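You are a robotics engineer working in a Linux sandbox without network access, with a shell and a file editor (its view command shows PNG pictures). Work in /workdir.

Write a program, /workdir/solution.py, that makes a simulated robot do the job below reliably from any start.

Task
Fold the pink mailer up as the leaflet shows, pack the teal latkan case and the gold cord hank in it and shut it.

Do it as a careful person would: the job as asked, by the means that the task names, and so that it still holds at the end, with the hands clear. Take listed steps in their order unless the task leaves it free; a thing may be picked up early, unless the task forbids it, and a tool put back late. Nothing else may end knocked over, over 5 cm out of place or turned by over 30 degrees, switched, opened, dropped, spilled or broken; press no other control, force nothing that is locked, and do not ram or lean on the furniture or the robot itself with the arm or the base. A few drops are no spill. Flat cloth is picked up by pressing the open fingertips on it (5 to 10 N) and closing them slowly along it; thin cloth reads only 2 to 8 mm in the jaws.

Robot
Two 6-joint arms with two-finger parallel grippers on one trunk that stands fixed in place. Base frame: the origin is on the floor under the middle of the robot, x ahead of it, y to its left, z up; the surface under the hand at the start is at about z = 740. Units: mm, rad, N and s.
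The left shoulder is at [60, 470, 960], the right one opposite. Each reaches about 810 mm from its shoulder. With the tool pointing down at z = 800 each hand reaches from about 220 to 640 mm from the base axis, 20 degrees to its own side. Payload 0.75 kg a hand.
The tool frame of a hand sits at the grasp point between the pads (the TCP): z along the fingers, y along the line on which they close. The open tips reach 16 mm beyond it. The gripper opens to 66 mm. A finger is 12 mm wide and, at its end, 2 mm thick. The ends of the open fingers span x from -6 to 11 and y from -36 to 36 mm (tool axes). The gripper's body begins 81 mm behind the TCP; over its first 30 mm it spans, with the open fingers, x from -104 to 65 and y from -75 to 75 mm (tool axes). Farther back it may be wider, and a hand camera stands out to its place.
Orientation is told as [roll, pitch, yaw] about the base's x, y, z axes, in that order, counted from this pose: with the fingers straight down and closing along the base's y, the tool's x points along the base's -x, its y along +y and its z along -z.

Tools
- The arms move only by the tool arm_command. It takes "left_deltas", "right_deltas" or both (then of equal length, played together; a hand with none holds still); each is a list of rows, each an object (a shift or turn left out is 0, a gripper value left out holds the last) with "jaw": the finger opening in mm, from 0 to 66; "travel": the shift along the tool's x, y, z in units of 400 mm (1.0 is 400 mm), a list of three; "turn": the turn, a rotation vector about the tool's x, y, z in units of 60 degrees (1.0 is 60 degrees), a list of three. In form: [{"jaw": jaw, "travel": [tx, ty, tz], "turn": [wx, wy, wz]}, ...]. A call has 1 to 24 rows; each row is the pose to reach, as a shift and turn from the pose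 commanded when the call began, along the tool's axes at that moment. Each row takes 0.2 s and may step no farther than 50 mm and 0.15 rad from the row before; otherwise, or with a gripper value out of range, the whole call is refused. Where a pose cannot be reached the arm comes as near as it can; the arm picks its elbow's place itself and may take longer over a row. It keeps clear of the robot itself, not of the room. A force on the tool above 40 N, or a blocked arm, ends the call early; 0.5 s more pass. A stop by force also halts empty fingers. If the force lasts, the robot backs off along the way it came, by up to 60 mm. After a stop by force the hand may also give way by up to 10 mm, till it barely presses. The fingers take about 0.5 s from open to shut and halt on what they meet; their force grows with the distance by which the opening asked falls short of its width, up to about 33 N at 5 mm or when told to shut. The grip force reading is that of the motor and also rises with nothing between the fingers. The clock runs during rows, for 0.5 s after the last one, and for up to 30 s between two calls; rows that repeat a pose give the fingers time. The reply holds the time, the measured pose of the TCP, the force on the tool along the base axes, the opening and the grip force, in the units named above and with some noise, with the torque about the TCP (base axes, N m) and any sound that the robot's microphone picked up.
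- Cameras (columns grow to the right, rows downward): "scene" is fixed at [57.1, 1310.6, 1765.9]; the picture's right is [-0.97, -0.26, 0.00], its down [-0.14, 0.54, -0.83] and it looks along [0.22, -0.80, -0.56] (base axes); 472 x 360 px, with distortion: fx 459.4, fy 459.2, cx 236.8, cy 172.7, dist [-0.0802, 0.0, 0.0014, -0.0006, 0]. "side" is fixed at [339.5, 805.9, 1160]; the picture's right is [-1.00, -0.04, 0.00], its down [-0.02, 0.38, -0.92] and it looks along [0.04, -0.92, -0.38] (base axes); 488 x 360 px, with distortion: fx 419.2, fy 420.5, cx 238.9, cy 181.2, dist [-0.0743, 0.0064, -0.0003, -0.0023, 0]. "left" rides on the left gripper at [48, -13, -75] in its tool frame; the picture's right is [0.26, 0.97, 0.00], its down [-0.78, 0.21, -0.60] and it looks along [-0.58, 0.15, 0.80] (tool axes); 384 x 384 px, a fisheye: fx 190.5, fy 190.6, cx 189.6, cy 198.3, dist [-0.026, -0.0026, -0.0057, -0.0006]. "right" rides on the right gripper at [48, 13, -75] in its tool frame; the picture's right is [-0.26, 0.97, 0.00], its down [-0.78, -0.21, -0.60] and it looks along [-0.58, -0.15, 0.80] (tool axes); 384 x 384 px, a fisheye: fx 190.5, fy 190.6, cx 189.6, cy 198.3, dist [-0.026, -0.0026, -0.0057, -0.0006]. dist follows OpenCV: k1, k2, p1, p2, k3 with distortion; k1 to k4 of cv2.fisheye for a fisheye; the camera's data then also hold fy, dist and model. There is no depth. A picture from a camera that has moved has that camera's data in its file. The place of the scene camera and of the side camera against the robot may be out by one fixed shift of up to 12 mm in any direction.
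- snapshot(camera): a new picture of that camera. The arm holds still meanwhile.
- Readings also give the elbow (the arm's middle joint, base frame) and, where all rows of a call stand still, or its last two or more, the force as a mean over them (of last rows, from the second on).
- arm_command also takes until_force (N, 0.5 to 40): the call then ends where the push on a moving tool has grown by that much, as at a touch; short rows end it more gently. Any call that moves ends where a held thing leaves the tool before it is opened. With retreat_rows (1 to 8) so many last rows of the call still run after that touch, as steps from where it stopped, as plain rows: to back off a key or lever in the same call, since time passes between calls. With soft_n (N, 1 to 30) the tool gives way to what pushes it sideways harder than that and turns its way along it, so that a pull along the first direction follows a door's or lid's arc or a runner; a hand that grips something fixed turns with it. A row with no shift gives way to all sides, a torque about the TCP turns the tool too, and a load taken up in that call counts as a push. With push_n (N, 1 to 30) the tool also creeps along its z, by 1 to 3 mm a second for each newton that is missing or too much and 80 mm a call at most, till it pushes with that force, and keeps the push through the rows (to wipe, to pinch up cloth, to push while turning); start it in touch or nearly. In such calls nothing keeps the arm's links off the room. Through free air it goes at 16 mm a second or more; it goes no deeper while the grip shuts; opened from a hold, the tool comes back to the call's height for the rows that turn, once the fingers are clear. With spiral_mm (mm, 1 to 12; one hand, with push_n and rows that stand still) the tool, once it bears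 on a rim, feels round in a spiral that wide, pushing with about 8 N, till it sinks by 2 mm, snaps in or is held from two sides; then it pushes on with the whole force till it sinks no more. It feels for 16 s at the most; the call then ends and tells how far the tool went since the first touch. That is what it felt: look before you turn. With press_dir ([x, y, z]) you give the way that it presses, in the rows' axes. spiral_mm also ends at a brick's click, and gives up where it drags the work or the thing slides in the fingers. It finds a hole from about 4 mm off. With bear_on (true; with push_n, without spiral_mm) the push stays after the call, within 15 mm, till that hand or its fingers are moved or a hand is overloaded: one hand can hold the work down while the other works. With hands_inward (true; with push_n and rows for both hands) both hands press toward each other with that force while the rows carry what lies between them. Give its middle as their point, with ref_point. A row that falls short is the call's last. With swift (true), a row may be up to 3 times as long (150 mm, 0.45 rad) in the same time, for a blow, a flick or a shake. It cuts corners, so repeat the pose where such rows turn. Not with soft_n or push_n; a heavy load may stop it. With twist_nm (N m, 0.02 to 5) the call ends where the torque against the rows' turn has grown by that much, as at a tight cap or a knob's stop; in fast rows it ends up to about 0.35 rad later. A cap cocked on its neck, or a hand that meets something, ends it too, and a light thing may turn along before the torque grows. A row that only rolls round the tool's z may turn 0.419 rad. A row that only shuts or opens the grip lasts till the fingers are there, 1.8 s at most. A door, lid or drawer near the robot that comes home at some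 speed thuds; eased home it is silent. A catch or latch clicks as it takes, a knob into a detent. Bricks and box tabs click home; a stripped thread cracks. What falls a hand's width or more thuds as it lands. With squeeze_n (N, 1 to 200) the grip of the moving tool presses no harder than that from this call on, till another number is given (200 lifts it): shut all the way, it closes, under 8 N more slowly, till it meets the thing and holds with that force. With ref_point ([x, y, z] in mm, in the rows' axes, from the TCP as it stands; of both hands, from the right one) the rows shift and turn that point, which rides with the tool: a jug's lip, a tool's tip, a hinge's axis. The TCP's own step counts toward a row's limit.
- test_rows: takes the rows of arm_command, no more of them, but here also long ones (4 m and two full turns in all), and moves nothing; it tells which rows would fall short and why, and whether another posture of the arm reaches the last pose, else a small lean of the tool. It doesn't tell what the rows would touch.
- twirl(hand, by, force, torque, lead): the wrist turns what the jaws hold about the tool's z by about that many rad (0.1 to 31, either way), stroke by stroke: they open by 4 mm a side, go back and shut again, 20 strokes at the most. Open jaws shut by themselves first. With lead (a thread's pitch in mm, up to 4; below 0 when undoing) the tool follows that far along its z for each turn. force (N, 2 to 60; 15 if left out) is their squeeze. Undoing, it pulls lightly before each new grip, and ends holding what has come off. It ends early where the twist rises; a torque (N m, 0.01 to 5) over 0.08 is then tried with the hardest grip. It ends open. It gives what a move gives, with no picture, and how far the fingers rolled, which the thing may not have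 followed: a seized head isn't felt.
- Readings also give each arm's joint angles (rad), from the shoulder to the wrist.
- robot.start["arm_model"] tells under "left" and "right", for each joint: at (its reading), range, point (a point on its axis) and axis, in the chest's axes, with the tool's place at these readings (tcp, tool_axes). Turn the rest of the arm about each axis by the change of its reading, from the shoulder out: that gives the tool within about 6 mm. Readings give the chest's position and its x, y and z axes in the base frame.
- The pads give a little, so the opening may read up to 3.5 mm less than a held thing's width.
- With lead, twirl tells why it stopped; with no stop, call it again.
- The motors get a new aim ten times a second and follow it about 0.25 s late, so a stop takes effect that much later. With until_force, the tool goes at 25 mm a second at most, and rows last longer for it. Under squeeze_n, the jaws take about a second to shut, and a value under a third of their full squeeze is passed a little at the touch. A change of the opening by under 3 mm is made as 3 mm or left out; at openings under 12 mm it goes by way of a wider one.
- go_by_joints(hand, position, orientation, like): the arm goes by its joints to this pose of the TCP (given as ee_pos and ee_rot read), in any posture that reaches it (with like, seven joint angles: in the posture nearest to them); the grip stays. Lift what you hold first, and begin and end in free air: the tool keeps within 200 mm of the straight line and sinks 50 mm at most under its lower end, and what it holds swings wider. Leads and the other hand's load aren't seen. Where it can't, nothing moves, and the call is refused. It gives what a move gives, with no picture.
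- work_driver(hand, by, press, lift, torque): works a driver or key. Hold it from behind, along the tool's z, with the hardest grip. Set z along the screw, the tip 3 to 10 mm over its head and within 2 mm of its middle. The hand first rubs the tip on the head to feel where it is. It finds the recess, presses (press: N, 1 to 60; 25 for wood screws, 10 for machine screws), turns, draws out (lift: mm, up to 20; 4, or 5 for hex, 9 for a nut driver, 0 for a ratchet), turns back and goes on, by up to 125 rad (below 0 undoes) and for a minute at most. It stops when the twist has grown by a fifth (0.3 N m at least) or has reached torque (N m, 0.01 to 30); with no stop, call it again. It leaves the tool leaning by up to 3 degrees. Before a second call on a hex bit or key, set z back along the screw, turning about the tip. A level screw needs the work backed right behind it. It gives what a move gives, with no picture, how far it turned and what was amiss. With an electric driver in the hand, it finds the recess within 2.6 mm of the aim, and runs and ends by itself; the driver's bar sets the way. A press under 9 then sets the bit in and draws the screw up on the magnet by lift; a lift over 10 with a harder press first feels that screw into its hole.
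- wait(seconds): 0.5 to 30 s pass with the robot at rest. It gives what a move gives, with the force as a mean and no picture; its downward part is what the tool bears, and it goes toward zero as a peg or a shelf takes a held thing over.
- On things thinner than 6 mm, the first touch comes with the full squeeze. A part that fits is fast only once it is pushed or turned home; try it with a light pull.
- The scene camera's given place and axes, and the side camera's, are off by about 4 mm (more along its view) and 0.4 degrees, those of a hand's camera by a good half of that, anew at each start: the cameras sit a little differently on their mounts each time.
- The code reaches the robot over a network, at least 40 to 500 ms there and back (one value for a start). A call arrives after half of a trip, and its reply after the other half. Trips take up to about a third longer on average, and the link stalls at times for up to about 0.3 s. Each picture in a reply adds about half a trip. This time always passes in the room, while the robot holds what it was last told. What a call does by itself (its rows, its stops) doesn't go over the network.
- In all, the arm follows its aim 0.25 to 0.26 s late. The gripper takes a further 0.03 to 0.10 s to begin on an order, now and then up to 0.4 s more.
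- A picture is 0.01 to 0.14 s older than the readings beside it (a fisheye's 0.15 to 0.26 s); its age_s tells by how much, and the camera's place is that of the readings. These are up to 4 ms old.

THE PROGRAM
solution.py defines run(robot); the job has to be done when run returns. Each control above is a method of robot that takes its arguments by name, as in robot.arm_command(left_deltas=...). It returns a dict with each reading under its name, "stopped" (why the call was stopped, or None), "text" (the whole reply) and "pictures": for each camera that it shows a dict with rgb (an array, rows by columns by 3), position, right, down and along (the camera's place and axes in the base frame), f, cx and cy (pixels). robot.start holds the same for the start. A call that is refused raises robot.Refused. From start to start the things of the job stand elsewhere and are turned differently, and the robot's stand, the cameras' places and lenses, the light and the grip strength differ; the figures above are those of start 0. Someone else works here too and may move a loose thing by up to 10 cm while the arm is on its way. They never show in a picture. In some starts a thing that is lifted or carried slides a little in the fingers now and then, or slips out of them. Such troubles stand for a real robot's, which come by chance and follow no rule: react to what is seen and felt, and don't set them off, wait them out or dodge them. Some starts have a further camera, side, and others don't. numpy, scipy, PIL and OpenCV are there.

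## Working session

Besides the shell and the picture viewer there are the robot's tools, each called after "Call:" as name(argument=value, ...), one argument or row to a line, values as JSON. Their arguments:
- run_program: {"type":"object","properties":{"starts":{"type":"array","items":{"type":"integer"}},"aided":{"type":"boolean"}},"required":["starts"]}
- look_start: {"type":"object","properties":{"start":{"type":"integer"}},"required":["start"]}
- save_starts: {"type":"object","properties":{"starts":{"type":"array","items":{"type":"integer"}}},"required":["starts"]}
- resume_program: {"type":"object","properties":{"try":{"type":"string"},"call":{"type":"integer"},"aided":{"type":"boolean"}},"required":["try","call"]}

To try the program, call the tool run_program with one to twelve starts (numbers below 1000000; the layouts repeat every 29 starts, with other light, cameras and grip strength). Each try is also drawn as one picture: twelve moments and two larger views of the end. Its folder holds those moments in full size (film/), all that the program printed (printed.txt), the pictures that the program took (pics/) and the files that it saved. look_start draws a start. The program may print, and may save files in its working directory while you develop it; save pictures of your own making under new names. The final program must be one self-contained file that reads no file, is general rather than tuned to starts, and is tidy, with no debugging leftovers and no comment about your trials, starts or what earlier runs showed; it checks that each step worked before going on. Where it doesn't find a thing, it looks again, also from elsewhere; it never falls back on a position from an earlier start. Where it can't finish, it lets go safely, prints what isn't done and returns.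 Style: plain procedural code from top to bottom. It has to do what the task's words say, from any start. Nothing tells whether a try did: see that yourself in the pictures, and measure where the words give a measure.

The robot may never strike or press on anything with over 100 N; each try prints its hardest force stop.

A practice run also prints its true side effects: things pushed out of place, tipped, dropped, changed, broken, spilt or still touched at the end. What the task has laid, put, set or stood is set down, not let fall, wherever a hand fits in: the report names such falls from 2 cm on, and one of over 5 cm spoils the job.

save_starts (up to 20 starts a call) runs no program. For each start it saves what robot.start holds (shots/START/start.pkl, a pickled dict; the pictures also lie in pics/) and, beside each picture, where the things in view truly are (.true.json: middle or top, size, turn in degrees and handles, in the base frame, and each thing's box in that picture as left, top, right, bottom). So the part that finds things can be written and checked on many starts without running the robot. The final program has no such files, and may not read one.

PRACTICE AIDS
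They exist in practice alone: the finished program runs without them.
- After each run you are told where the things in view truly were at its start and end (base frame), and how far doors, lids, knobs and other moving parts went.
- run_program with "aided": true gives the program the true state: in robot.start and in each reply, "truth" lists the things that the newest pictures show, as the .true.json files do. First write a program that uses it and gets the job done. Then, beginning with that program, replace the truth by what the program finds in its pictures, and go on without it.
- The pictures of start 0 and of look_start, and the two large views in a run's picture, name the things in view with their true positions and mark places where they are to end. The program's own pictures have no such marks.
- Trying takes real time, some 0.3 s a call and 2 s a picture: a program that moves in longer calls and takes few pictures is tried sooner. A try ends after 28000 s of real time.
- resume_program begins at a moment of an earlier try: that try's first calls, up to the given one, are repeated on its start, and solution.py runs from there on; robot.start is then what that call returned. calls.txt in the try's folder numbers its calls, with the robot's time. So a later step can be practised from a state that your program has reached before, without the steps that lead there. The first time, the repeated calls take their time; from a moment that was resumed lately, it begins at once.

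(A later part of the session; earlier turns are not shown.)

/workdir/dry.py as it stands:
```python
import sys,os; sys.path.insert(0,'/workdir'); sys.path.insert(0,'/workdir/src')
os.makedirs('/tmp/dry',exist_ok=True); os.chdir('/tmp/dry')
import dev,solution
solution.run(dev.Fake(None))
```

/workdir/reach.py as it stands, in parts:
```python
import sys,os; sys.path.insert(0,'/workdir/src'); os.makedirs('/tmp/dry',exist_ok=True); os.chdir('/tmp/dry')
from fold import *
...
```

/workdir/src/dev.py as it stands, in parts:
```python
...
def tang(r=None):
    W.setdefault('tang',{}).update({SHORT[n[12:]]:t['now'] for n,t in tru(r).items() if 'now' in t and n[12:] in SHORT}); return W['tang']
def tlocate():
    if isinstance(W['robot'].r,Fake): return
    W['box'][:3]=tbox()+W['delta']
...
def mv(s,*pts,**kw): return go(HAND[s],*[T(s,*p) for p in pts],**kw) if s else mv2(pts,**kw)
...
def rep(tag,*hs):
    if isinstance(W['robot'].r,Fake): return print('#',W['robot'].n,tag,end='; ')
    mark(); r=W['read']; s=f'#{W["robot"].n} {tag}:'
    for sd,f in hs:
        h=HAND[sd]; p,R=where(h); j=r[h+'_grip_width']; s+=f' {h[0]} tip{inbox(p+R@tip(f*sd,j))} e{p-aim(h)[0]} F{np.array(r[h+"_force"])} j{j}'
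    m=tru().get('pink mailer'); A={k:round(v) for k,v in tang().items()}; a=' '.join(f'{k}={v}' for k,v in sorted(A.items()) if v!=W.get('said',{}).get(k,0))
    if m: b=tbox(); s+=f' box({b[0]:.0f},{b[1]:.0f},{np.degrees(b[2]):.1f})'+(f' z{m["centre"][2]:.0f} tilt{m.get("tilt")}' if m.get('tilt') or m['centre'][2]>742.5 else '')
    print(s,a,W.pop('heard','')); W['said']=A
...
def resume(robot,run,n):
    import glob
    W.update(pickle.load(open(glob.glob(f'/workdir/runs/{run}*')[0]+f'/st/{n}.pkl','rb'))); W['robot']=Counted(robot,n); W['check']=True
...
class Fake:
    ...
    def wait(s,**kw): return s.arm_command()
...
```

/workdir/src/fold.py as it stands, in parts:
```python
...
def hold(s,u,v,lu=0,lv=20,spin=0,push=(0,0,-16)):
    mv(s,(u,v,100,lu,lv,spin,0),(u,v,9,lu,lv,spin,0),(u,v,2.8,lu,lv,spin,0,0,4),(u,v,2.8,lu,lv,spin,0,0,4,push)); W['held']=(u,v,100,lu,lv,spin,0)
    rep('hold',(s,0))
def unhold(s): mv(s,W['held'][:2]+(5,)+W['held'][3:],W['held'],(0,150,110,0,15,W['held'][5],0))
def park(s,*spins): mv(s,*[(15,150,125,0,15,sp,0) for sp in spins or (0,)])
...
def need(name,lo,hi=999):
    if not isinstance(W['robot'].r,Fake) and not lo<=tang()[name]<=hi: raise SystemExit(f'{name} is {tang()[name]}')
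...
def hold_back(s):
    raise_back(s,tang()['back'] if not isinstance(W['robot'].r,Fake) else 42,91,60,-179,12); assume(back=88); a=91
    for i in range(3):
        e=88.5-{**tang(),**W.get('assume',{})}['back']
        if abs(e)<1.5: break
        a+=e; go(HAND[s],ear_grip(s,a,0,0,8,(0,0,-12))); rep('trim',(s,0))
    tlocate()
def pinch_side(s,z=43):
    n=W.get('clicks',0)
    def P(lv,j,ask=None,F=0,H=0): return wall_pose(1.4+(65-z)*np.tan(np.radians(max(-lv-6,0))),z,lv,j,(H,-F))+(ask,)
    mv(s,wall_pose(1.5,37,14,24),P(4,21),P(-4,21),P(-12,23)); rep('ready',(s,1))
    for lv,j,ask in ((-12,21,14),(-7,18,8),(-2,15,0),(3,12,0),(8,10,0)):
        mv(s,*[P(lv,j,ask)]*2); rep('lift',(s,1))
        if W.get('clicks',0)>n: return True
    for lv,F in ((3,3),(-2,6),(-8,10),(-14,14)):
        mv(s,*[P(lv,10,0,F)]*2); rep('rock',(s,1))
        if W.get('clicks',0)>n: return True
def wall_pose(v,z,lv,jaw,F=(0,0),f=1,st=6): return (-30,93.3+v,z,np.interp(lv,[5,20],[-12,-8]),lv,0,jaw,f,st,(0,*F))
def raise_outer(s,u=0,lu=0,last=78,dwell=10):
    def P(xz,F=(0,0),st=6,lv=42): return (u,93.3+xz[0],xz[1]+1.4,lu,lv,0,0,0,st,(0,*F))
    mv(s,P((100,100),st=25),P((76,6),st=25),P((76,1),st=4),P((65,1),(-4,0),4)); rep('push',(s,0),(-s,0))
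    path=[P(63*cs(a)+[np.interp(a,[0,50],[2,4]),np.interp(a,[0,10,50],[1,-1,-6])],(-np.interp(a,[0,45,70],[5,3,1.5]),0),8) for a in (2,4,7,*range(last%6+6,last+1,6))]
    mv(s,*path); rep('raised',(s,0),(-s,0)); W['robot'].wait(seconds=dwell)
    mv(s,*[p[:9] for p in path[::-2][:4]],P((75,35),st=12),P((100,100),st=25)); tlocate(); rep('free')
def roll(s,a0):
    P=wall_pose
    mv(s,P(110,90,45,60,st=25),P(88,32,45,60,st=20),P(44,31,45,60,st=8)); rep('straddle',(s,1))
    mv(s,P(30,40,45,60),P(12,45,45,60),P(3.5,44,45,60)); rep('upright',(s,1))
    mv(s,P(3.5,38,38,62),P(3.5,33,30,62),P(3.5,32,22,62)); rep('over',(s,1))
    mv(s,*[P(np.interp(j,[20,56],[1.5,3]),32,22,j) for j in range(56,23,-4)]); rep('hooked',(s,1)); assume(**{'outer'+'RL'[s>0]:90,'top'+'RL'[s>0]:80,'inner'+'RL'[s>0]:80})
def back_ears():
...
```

Call:
resume_program(
  try="071_start18",
  call=117,
  aided=true,
)

```text
start 18: the program ran to its end; ended at 451 s after 11 calls; force stops 0; side effects: order box right back ear is still touched; order box left side is still touched; order box left inner is still touched; order box flap is still touched; picture: runs/072_start18/film.png
truly, at the start (base frame, mm): pink mailer middle [314.0, 49.0, 741.0], turned -91.0 degrees; teal latkan case middle [396.0, 345.0, 749.0], turned 25.0 degrees; pink mailer inside top [318.0, 49.0, 743.0], turned -91.0 degrees; gold cord hank middle [410.0, -287.0, 748.0], turned -156.0 degrees; pink mailer left back ear middle [404.0, 162.0, 741.0], turned to 0.0 degrees (shut 90.0, open 0.0); pink mailer left outer wall middle [317.0, 174.0, 741.0], turned to -0.0 degrees (shut 90.0, open 0.0); pink mailer left wall top middle [318.0, 209.0, 741.0], turned to 0.0 degrees (shut 90.0, open 0.0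); pink mailer left inner wall middle [319.0, 243.0, 741.0], turned to 0.0 degrees (shut 90.0, open 0.0); pink mailer left lid wing middle [492.0, 150.0, 741.0], turned to 0.0 degrees (shut 90.0, open 0.0); pink mailer back wall middle [402.0, 47.0, 741.0], turned to -0.0 degrees (shut 90.0, open 0.0); pink mailer left front ear middle [231.0, 166.0, 741.0], turned to -0.0 degrees (shut 90.0, open 0.0); pink mailer lid middle [489.0, 45.0, 741.0], turned to -0.0 degrees (shut 90.0, open 0.0); pink mailer right outer wall middle [311.0, -76.0, 741.0], turned to -0.0 degrees (shut 90.0, open 0.0); pink mailer right wall top middle [310.0, -111.0, 741.0], turned to 0.0 degrees (shut 90.0, open 0.0); pink mailer right front ear middle [225.0, -64.0, 741.0], turned to -0.0 degrees (shut 90.0, open 0.0); pink mailer right inner wall middle [309.0, -145.0, 741.0], turned to 0.0 degrees (shut 90.0, open 0.0)
truly, at the end (base frame, mm): pink mailer middle [366.0, 1.0, 741.0], turned -94.0 degrees; teal latkan case middle [396.0, 345.0, 749.0], turned 25.0 degrees; pink mailer inside top [370.0, 1.0, 743.0], turned -94.0 degrees; gold cord hank middle [410.0, -287.0, 748.0], turned -156.0 degrees; pink mailer right back ear middle [391.0, -97.0, 771.0], turned to 75.8 degrees (shut 90.0, open 0.0); pink mailer left front ear middle [338.0, 92.0, 773.0], turned to 91.8 degrees (shut 90.0, open 0.0); pink mailer left wall top middle [372.0, 90.0, 805.0], turned to 87.9 degrees (shut 90.0, open 0.0); pink mailer left inner wall middle [371.0, 78.0, 775.0], turned to 75.0 degrees (shut 90.0, open 0.0); pink mailer left outer wall middle [372.0, 94.0, 773.0], turned to 90.5 degrees (shut 90.0, open 0.0); pink mailer right outer wall middle [357.0, -124.0, 742.0], turned to 0.9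 degrees (shut 90.0, open 0.0); pink mailer right front ear middle [326.0, -88.0, 773.0], turned to 87.0 degrees (shut 90.0, open 0.0); pink mailer left back ear middle [403.0, 87.0, 771.0], turned to 93.1 degrees (shut 90.0, open 0.0); pink mailer right wall top middle [355.0, -156.0, 746.0], turned to 69.9 degrees (shut 90.0, open 0.0); pink mailer right inner wall middle [355.0, -166.0, 779.0], turned to 3.0 degrees (shut 90.0, open 0.0); pink mailer right lid wing middle [415.0, -108.0, 860.0], turned to 0.1 degrees (shut 90.0, open 0.0); pink mailer front wall middle [307.0, 5.0, 773.0], turned to 86.0 degrees (shut 90.0, open 0.0)
truly, parts that move: pink mailer left back ear turns from 90 (shut) to 0 (open) degrees: 0 at the start, 0 to 94.6 on the way, 93.1 at the end; pink mailer left outer wall turns from 90 (shut) to 0 (open) degrees: -0 at the start, -0 to 90.5 on the way, 90.5 at the end; pink mailer left wall top turns from 90 (shut) to 0 (open) degrees: 0 at the start, -0.8 to 130.4 on the way, 87.9 at the end; pink mailer left inner wall turns from 90 (shut) to 0 (open) degrees: 0 at the start, -2.2 to 75 on the way, 75 at the end; pink mailer left lid wing turns from 90 (shut) to 0 (open) degrees: 0 at the start, -1 to 0 on the way, -1 at the end; pink mailer back wall turns from 90 (shut) to 0 (open) degrees: -0 at the start, -0 to 89.8 on the way, 89.8 at the end; pink mailer left front ear turns from 90 (shut) to 0 (open) degrees: -0 at the start, -0 to 92.8 on the way, 91.8 at the end; pink mailer lid turns from 90 (shut) to 0 (open) degrees: -0 at the start, -0.8 to -0 on the way, -0.8 at the end
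STOPPED stopped in row 5 (left hand): the held thing left the tool; the comman
#119 ready: l tip[-28.3  99.   43.1] e[1.6 1.9 0. ] F[-2.8  8.2  3.5] j22.8 box(367,1,-4.0) z742 tilt1 fearL=90 innerL=61 outerL=90 outerR=1 topL=98 
#120 lift: l tip[-28.2  98.2  43. ] e[ 1.7  0.5 -0.2] F[ 3.  -2.5  2.9] j21.9 box(367,0,-4.0) bearL=95 bearR=76 fearL=93 innerL=63 topL=96 
#121 lift: l tip[-30.   97.1  41. ] e[ 0.2  1.4 -2.1] F[ 2.5 -3.   0.2] j19.2 box(366,0,-4.0) bearL=94 fearL=92 innerL=64 
#122 lift: l tip[-30.6  95.8  41.5] e[-0.7 -0.2 -1.5] F[ 2.2 -5.2  0.1] j17.7 box(366,0,-4.0) fearL=91 
#123 lift: l tip[-30.1  97.3  40.5] e[-0.1  0.6 -2.4] F[ 2.5 -4.4 -0.5] j15.9 box(366,0,-4.0) bearL=90 fearL=89 innerL=67 outerL=89 topL=95 
#124 lift: l tip[-30.1  97.1  40.8] e[-0.2 -0.2 -1.9] F[ 2.2 -3.1  1.5] j15.3 box(366,0,-4.0) innerL=69 topL=94 
#125 rock: l tip[-31.   97.2  42.2] e[-1.  -0.1 -0.7] F[-4.1  5.8  5.5] j15.3 box(366,1,-4.0)  
#126 rock: l tip[-30.5  97.7  42.8] e[-0.5  0.1 -0.3] F[-4.   5.4  9.6] j15.9 box(366,1,-4.0)  
#127 rock: l tip[-29.9  97.8  42.9] e[ 0.1 -1.3 -0.5] F[-2.   4.  11.7] j17.4 box(366,1,-4.0) fearL=90 innerL=74 outerL=90 topL=89 
#128 rock: l tip[-30.1  98.7  43.4] e[-0.2 -3.8 -0.6] F[-0.7  2.5 13.3] j20.1 box(366,1,-4.0) bearL=92 fearL=91 innerL=75 topL=88
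```

```bash
cd /workdir
grep -E "^#" runs/071*/printed.txt | cut -c1-60 | head -8; cat > solution.py <<'E'
import sys; sys.path.insert(0,'/workdir/src')
from fold import *
def run(robot):
    resume(robot,'071',96); W['check']=False; u=6; LR=((1,1),(-1,1))
    Q=lambda v,z,lv,j,F=0,H=0,st=6:(u,v,z,0,lv,0,j,-1,st,(0,-H,-F))
    for lv,j,H in ((4,20,6),(0,19,7),(-3,19,7),(-6,18,8),(-10,18,10),(-13,16,12),(-17,15,14)):
        mv(0,*[Q(142,2.8,lv,j,15,H)]*3); A=tang(); print(lv,j,H,[round(A[k]) for k in ('topL','innerL','topR','innerR')],W['read']['left_grip_width'],W['read']['left_finger_force'])
        if A['topL']>68: break
    W['robot'].wait(seconds=20); rep('dwell',*LR)
    mv(0,Q(142,2.8,lv,j+2,10,0),Q(140,2.8,lv*.6,28,6),Q(138,3,lv*.2,44,2),Q(136,8,2,54)); mv(0,Q(136,30,5,56,st=15),Q(136,100,5,56,st=25)); tlocate(); rep('open')
    park(1); hold(-1,12,34,0,18,0,(0,-2,-15)); raise_outer(1); unhold(-1); need('outerL',30)
    park(-1,0,-90,-179); hold_back(-1); roll(1,44); pinch_side(1)
E
python3 - <<'E'
s=open('/workdir/src/fold.py').read()
a=s.index('def pinch_side'); b=s.index('def wall_pose')
s=s[:a]+'''def pinch_side(s,z=42):
    n=W.get('clicks',0)
    def P(lv,j,ask=None,F=0,H=0): return wall_pose(1.4+(65-z)*np.tan(np.radians(max(-lv-6,0))),z,lv,j,(H,-F))+(ask,)
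    mv(s,wall_pose(1.5,38,18,23),P(14,20),P(12,17)); rep('ready',(s,1))
    for lv,j,ask in ((11,14,12),(10,12,0)):
        mv(s,*[P(lv,j,ask)]*3); rep('clamp',(s,1))
        if W.get('clicks',0)>n: return True
    for lv,F,H in ((4,6,0),(-2,10,2),(-8,14,3),(-14,16,4),(-20,18,5)):
        mv(s,*[P(lv,10,0,F,H)]*2); rep('rock',(s,1))
        if W.get('clicks',0)>n: return True
'''+s[b:]
open('/workdir/src/fold.py','w').write(s)
E
```

```text
#90 dragged: box(361,8,0.0) fearR=87 front=86 
#92 lifted: l tip[  6.  195.6  52.7] e[-0.   3.  -0.5] F[-3.
#93 free: box(362,7,0.0) innerL=18 innerR=19 topL=-1 topR=-1
#95 centred: l tip[  6.4 163.6   2. ] e[0.5 0.9 1. ] F[-2.9 
#98 pushed: l tip[  4.2 152.    8.1] e[-1.7 -1.   0.6] F[-2.
#99 dwell: l tip[  4.3 151.6   8.2] e[-1.7 -1.2  0.7] F[-3.7
#101 open: box(364,5,-1.0) bearR=84 fearL=88 fearR=87 innerL
#103 hold: r tip[  8.7 -33.8   2.5] e[-3.3  0.1 -0.4] F[ 1.6
```

Call:
resume_program(
  try="071_start18",
  call=96,
  aided=true,
)

```text
start 18: the program ran to its end; ended at 444 s after 32 calls; force stops 0; side effects: order box right back ear is still touched; order box left side is still touched; order box left inner is still touched; order box flap is still touched; picture: runs/073_start18/film.png
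truly, at the start (base frame, mm): pink mailer middle [314.0, 49.0, 741.0], turned -91.0 degrees; teal latkan case middle [396.0, 345.0, 749.0], turned 25.0 degrees; pink mailer inside top [318.0, 49.0, 743.0], turned -91.0 degrees; gold cord hank middle [410.0, -287.0, 748.0], turned -156.0 degrees; pink mailer left back ear middle [404.0, 162.0, 741.0], turned to 0.0 degrees (shut 90.0, open 0.0); pink mailer left outer wall middle [317.0, 174.0, 741.0], turned to -0.0 degrees (shut 90.0, open 0.0); pink mailer left wall top middle [318.0, 209.0, 741.0], turned to 0.0 degrees (shut 90.0, open 0.0); pink mailer left inner wall middle [319.0, 243.0, 741.0], turned to 0.0 degrees (shut 90.0, open 0.0); pink mailer left lid wing middle [492.0, 150.0, 741.0], turned to 0.0 degrees (shut 90.0, open 0.0); pink mailer back wall middle [402.0, 47.0, 741.0], turned to -0.0 degrees (shut 90.0, open 0.0); pink mailer left front ear middle [231.0, 166.0, 741.0], turned to -0.0 degrees (shut 90.0, open 0.0); pink mailer lid middle [489.0, 45.0, 741.0], turned to -0.0 degrees (shut 90.0, open 0.0); pink mailer right outer wall middle [311.0, -76.0, 741.0], turned to -0.0 degrees (shut 90.0, open 0.0); pink mailer right wall top middle [310.0, -111.0, 741.0], turned to 0.0 degrees (shut 90.0, open 0.0); pink mailer right front ear middle [225.0, -64.0, 741.0], turned to -0.0 degrees (shut 90.0, open 0.0); pink mailer right inner wall middle [309.0, -145.0, 741.0], turned to 0.0 degrees (shut 90.0, open 0.0)
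truly, at the end (base frame, mm): pink mailer middle [368.0, 4.0, 741.0], turned -96.0 degrees; teal latkan case middle [396.0, 345.0, 749.0], turned 25.0 degrees; pink mailer inside top [372.0, 3.0, 743.0], turned -96.0 degrees; gold cord hank middle [410.0, -287.0, 748.0], turned -156.0 degrees; pink mailer right back ear middle [389.0, -96.0, 771.0], turned to 74.0 degrees (shut 90.0, open 0.0); pink mailer left front ear middle [343.0, 95.0, 773.0], turned to 93.1 degrees (shut 90.0, open 0.0); pink mailer left wall top middle [377.0, 93.0, 805.0], turned to 83.3 degrees (shut 90.0, open 0.0); pink mailer left inner wall middle [376.0, 82.0, 775.0], turned to 81.5 degrees (shut 90.0, open 0.0); pink mailer left outer wall middle [377.0, 96.0, 773.0], turned to 90.5 degrees (shut 90.0, open 0.0); pink mailer right outer wall middle [355.0, -120.0, 742.0], turned to 0.7 degrees (shut 90.0, open 0.0); pink mailer right front ear middle [325.0, -83.0, 773.0], turned to 86.8 degrees (shut 90.0, open 0.0); pink mailer left back ear middle [407.0, 88.0, 771.0], turned to 94.8 degrees (shut 90.0, open 0.0); pink mailer right wall top middle [351.0, -155.0, 744.0], turned to 32.2 degrees (shut 90.0, open 0.0); pink mailer right inner wall middle [349.0, -171.0, 774.0], turned to 29.8 degrees (shut 90.0, open 0.0); pink mailer right lid wing middle [414.0, -107.0, 860.0], turned to 0.1 degrees (shut 90.0, open 0.0); pink mailer front wall middle [309.0, 10.0, 773.0], turned to 85.9 degrees (shut 90.0, open 0.0)
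truly, parts that move: pink mailer left back ear turns from 90 (shut) to 0 (open) degrees: 0 at the start, 0 to 94.8 on the way, 94.8 at the end; pink mailer left outer wall turns from 90 (shut) to 0 (open) degrees: -0 at the start, -0 to 90.5 on the way, 90.5 at the end; pink mailer left wall top turns from 90 (shut) to 0 (open) degrees: 0 at the start, -0.8 to 91.9 on the way, 83.3 at the end; pink mailer left inner wall turns from 90 (shut) to 0 (open) degrees: 0 at the start, 0 to 81.5 on the way, 81.5 at the end; pink mailer left lid wing turns from 90 (shut) to 0 (open) degrees: 0 at the start, -1 to 0 on the way, -1 at the end; pink mailer back wall turns from 90 (shut) to 0 (open) degrees: -0 at the start, -0 to 89.8 on the way, 89.8 at the end; pink mailer left front ear turns from 90 (shut) to 0 (open) degrees: -0 at the start, -0 to 93.1 on the way, 93.1 at the end; pink mailer lid turns from 90 (shut) to 0 (open) degrees: -0 at the start, -0.8 to -0 on the way, -0.8 at the end
6,-1.0) innerL=33 innerR=44 outerL=0 outerR=0 topL=80 topR=58 
#104 open: box(364,4,-1.0) innerL=30 innerR=30 topL=46 topR=32 
#106 hold: r tip[ 11.2 -33.8   2.9] e[-0.8  0.2  0.1] F[ 0.6 -1.8 26.7] j0.0 box(364,5,-0.9)  
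#107 push: l tip[  2.8 162.7   1.7] e[ 2.7  4.3 -0.6] F[-7.  14.5  7.4] j0.0 r tip[ 10.9 -34.2   2.4] e[-1.1 -0.3 -0.4] F[ 0.6 -3.6 25.1] j0.0 box(365,5,-1.2) topL=54 
#108 raised: l tip[  1.9 109.4  61.2] e[ 1.7 -1.   4.2] F[-3.3  2.9  2.1] j0.0 r tip[ 11.3 -35.2   2.3] e[-0.7 -1.2 -0.5] F[-1.1 -4.5 26.2] j0.0 box(365,4,-1.3) outerL=78 topL=47 
#110 free: box(365,4,-1.3) outerL=43 
#115 gripped: r tip[ 63.3 -94.3  30.8] e[ 2.3  0.1 -2.5] F[-4.1 -2.5  1.5] j1.8 box(367,2,-2.0) bearR=78 topL=46 
#116 raised: r tip[ 36.3 -96.   24.4] e[ 1.1 -1.5 -1.1] F[ 4.6  1.  12.1] j1.8 l tip[ -4.6 196.  101.9] e[-2.1  3.2  0.5] F[ 1.3 -1.2 -1.2] j0.0 box(368,2,-5.0) back=90 bearR=76 
#117 straddle: l tip[-28.  135.8  31.8] e[ 1.9 -1.6  0.6] F[-1.8  3.3  2.7] j59.7 box(368,2,-5.0) bearR=75 innerL=36 outerL=65 topL=60 
#118 upright: l tip[-28.4  98.   43.3] e[ 2.   1.1 -0.7] F[-2.   5.   2.4] j60.0 box(368,2,-5.0) bearL=90 fearL=90 innerL=31 outerL=90 topL=47 
#119 over: l tip[-30.8  95.7  31.5] e[-0.6 -0.3 -0.9] F[-3.   4.2  2.6] j60.3 box(367,1,-4.0) bearR=76 innerL=41 topL=66 
#120 hooked: l tip[-31.2  94.7  30.2] e[-1.2  0.3 -2. ] F[ 3.1 -5.3 -1.7] j23.1 box(366,0,-4.0) bearL=91 bearR=77 fearL=89 innerL=67 outerL=89 topL=90 
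#121 ready: l tip[-31.1  93.3  42.5] e[-1.2 -1.2  0.5] F[-1.2  2.8 -0.2] j16.8 box(367,1,-4.0) z745 tilt2 bearL=90 innerL=71 outerR=2 topL=92 
#122 clamp: l tip[-30.9  93.7  42.5] e[-1.1 -2.2  0.8] F[-2.2  1.3  0.1] j16.8 box(367,1,-4.0) z745 tilt2 innerL=72 
#123 clamp: l tip[-31.3  93.6  42.7] e[-1.6 -3.1  1.1] F[-0.9  0.  -0.3] j16.5 box(367,1,-4.0) z745 tilt2 bearR=76 topL=91 
#124 rock: l tip[-31.7  94.7  39.9] e[-1.7 -2.7 -1.9] F[-1.5  1.3  3.2] j15.9 box(366,2,-4.0) z742 tilt1 innerL=73 outerR=1 
#125 rock: l tip[-26.7  96.7  45.3] e[ 3.8 -1.   3.5] F[-1.9  5.2 11.6] j16.5 box(369,3,-6.0) z745 tilt2 bearR=75 innerL=74 outerR=2 topL=90 
#126 rock: l tip[-28.4  98.5  39.4] e[ 1.7 -1.1 -3.1] F[ 1.8 -0.9 11.3] j18.0 box(368,4,-6.0) bearR=74 fearL=90 innerL=79 outerL=90 outerR=1 topL=85 
#127 rock: l tip[-29.5 100.3  39.9] e[ 0.4 -2.5 -3.1] F[ 1.6 -3.  14.2] j20.4 box(368,4,-6.0) bearL=95 fearL=93 innerL=80 topL=84 
#128 rock: l tip[-29.4 102.2  43. ] e[ 0.5 -4.2 -0.9] F[ 1.4 -2.9 15.6] j23.1 box(368,4,-6.0) innerL=81 topL=83
```

```bash
cd /workdir
head -7 runs/073*/printed.txt | cut -c1-100; cat > solution.py <<'E'
import sys; sys.path.insert(0,'/workdir/src')
from fold import *
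def run(robot):
    resume(robot,'073',104); W['check']=False; s=-1
    park(s); hold(-s,12,34,0,18,0,(0,-2,-15)); raise_outer(s); unhold(-s); need('outerR',30)
    park(-s,0,-90,-179); hold_back(-s); roll(s,44); pinch_side(s)
E
python3 - <<'E'
s=open('/workdir/src/fold.py').read()
s=s.replace("mv(s,wall_pose(1.5,38,18,23),P(14,20),P(12,17)); rep('ready',(s,1))","mv(s,wall_pose(1.5,38,18,27),P(14,24),P(12,22)); rep('ready',(s,1))")
s=s.replace("for j in range(56,23,-4)]); rep('hooked'","for j in range(56,27,-4)]); rep('hooked'")
open('/workdir/src/fold.py','w').write(s)
E
python3 dry.py 2>&1 | grep -E "near|Error"
```

```text
4 20 6 [28, 57, 23, 56] 21.9 6.5
0 19 7 [42, 49, 37, 52] 21.0 3.8
-3 19 7 [49, 45, 45, 49] 20.4 2.4
-6 18 8 [64, 38, 51, 46] 18.9 4.4
-10 18 10 [78, 34, 57, 45] 17.7 1.2
#102 dwell: l tip[  4.  158.4   6.5] e[-1.9 -1.2  0.5] F[-7.1 16.  25.3] j17.4 r tip[   6.8 -158.5  
#104 open: box(364,4,-1.0) innerL=30 innerR=30 topL=46 topR=32 
```

Call:
resume_program(
  try="073_start18",
  call=104,
  aided=true,
)

```text
start 18: the program crashed; ended at 403 s after 7 calls; force stops 0; side effects: none; picture: runs/074_start18/film.png
truly, at the start (base frame, mm): pink mailer middle [314.0, 49.0, 741.0], turned -91.0 degrees; teal latkan case middle [396.0, 345.0, 749.0], turned 25.0 degrees; pink mailer inside top [318.0, 49.0, 743.0], turned -91.0 degrees; gold cord hank middle [410.0, -287.0, 748.0], turned -156.0 degrees; pink mailer left back ear middle [404.0, 162.0, 741.0], turned to 0.0 degrees (shut 90.0, open 0.0); pink mailer left outer wall middle [317.0, 174.0, 741.0], turned to -0.0 degrees (shut 90.0, open 0.0); pink mailer left wall top middle [318.0, 209.0, 741.0], turned to 0.0 degrees (shut 90.0, open 0.0); pink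 mailer left inner wall middle [319.0, 243.0, 741.0], turned to 0.0 degrees (shut 90.0, open 0.0); pink mailer left lid wing middle [492.0, 150.0, 741.0], turned to 0.0 degrees (shut 90.0, open 0.0); pink mailer back wall middle [402.0, 47.0, 741.0], turned to -0.0 degrees (shut 90.0, open 0.0); pink mailer left front ear middle [231.0, 166.0, 741.0], turned to -0.0 degrees (shut 90.0, open 0.0); pink mailer lid middle [489.0, 45.0, 741.0], turned to -0.0 degrees (shut 90.0, open 0.0); pink mailer right outer wall middle [311.0, -76.0, 741.0], turned to -0.0 degrees (shut 90.0, open 0.0); pink mailer right wall top middle [310.0, -111.0, 741.0], turned to 0.0 degrees (shut 90.0, open 0.0); pink mailer right front ear middle [225.0, -64.0, 741.0], turned to -0.0 degrees (shut 90.0, open 0.0); pink mailer right inner wall middle [309.0, -145.0, 741.0], turned to 0.0 degrees (shut 90.0, open 0.0)
truly, at the end (base frame, mm): pink mailer middle [365.0, 4.0, 741.0], turned -91.0 degrees; teal latkan case middle [396.0, 345.0, 749.0], turned 25.0 degrees; pink mailer inside top [369.0, 4.0, 743.0], turned -91.0 degrees; gold cord hank middle [410.0, -287.0, 748.0], turned -156.0 degrees; pink mailer left inner wall middle [367.0, 172.0, 776.0], turned to 29.9 degrees (shut 90.0, open 0.0); pink mailer right inner wall middle [361.0, -185.0, 761.0], turned to 22.3 degrees (shut 90.0, open 0.0); pink mailer left front ear middle [332.0, 95.0, 773.0], turned to 87.8 degrees (shut 90.0, open 0.0); pink mailer left wall top middle [367.0, 163.0, 744.0], turned to 45.9 degrees (shut 90.0, open 0.0); pink mailer right wall top middle [362.0, -156.0, 742.0], turned to 12.3 degrees (shut 90.0, open 0.0); pink mailer left back ear middle [428.0, 93.0, 780.0], turned to 88.6 degrees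 (shut 90.0, open 0.0); pink mailer left outer wall middle [367.0, 129.0, 742.0], turned to 0.0 degrees (shut 90.0, open 0.0); pink mailer right outer wall middle [363.0, -121.0, 742.0], turned to 0.0 degrees (shut 90.0, open 0.0); pink mailer right front ear middle [329.0, -87.0, 773.0], turned to 86.9 degrees (shut 90.0, open 0.0); pink mailer right back ear middle [425.0, -90.0, 780.0], turned to 83.3 degrees (shut 90.0, open 0.0); pink mailer left lid wing middle [512.0, 107.0, 820.0], turned to -1.0 degrees (shut 90.0, open 0.0); pink mailer right lid wing middle [508.0, -104.0, 820.0], turned to 0.1 degrees (shut 90.0, open 0.0)
truly, parts that move: pink mailer left back ear turns from 90 (shut) to 0 (open) degrees: 0 at the start, 0 to 88.6 on the way, 88.6 at the end; pink mailer left outer wall turns from 90 (shut) to 0 (open) degrees: -0 at the start, -0 to -0 on the way, 0 at the end; pink mailer left wall top turns from 90 (shut) to 0 (open) degrees: 0 at the start, 0 to 80.2 on the way, 45.9 at the end; pink mailer left inner wall turns from 90 (shut) to 0 (open) degrees: 0 at the start, 0 to 57.1 on the way, 29.9 at the end; pink mailer left lid wing turns from 90 (shut) to 0 (open) degrees: 0 at the start, -1 to 0 on the way, -1 at the end; pink mailer back wall turns from 90 (shut) to 0 (open) degrees: -0 at the start, -0 to 41.9 on the way, 41.9 at the end; pink mailer left front ear turns from 90 (shut) to 0 (open) degrees: -0 at the start, -0 to 87.9 on the way, 87.8 at the end; pink mailer lid turns from 90 (shut) to 0 (open) degrees: -0 at the start, -0 to -0 on the way, -0 at the end
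#106 hold: l tip[10.  33.7  2.9] e[-2.  -0.3  0.1] F[ 1.2  0.5 27.5] j0.0 box(364,4,-0.9) innerL=30 innerR=30 topL=46 topR=32 
#107 push: r tip[   0.4 -153.9    4.1] e[0.4 4.3 1.6] F[-3.1 -0.9  2.1] j0.0 l tip[ 9.3 33.3  2.9] e[-2.7 -0.7  0.1] F[ 2.   0.3 24.3] j0.0 box(364,4,-0.9) innerR=20 topR=7 
#108 raised: r tip[   0.2 -108.8   57.5] e[0.2 1.7 0.5] F[-2.7 -3.5  1.8] j0.0 l tip[ 9.3 33.3  2.9] e[-2.7 -0.7  0.1] F[ 2.  -0.1 24.1] j0.0 box(364,4,-0.9) innerR=22 topR=12 
#110 free: box(364,4,-0.9)  
outerR is 0.0
```

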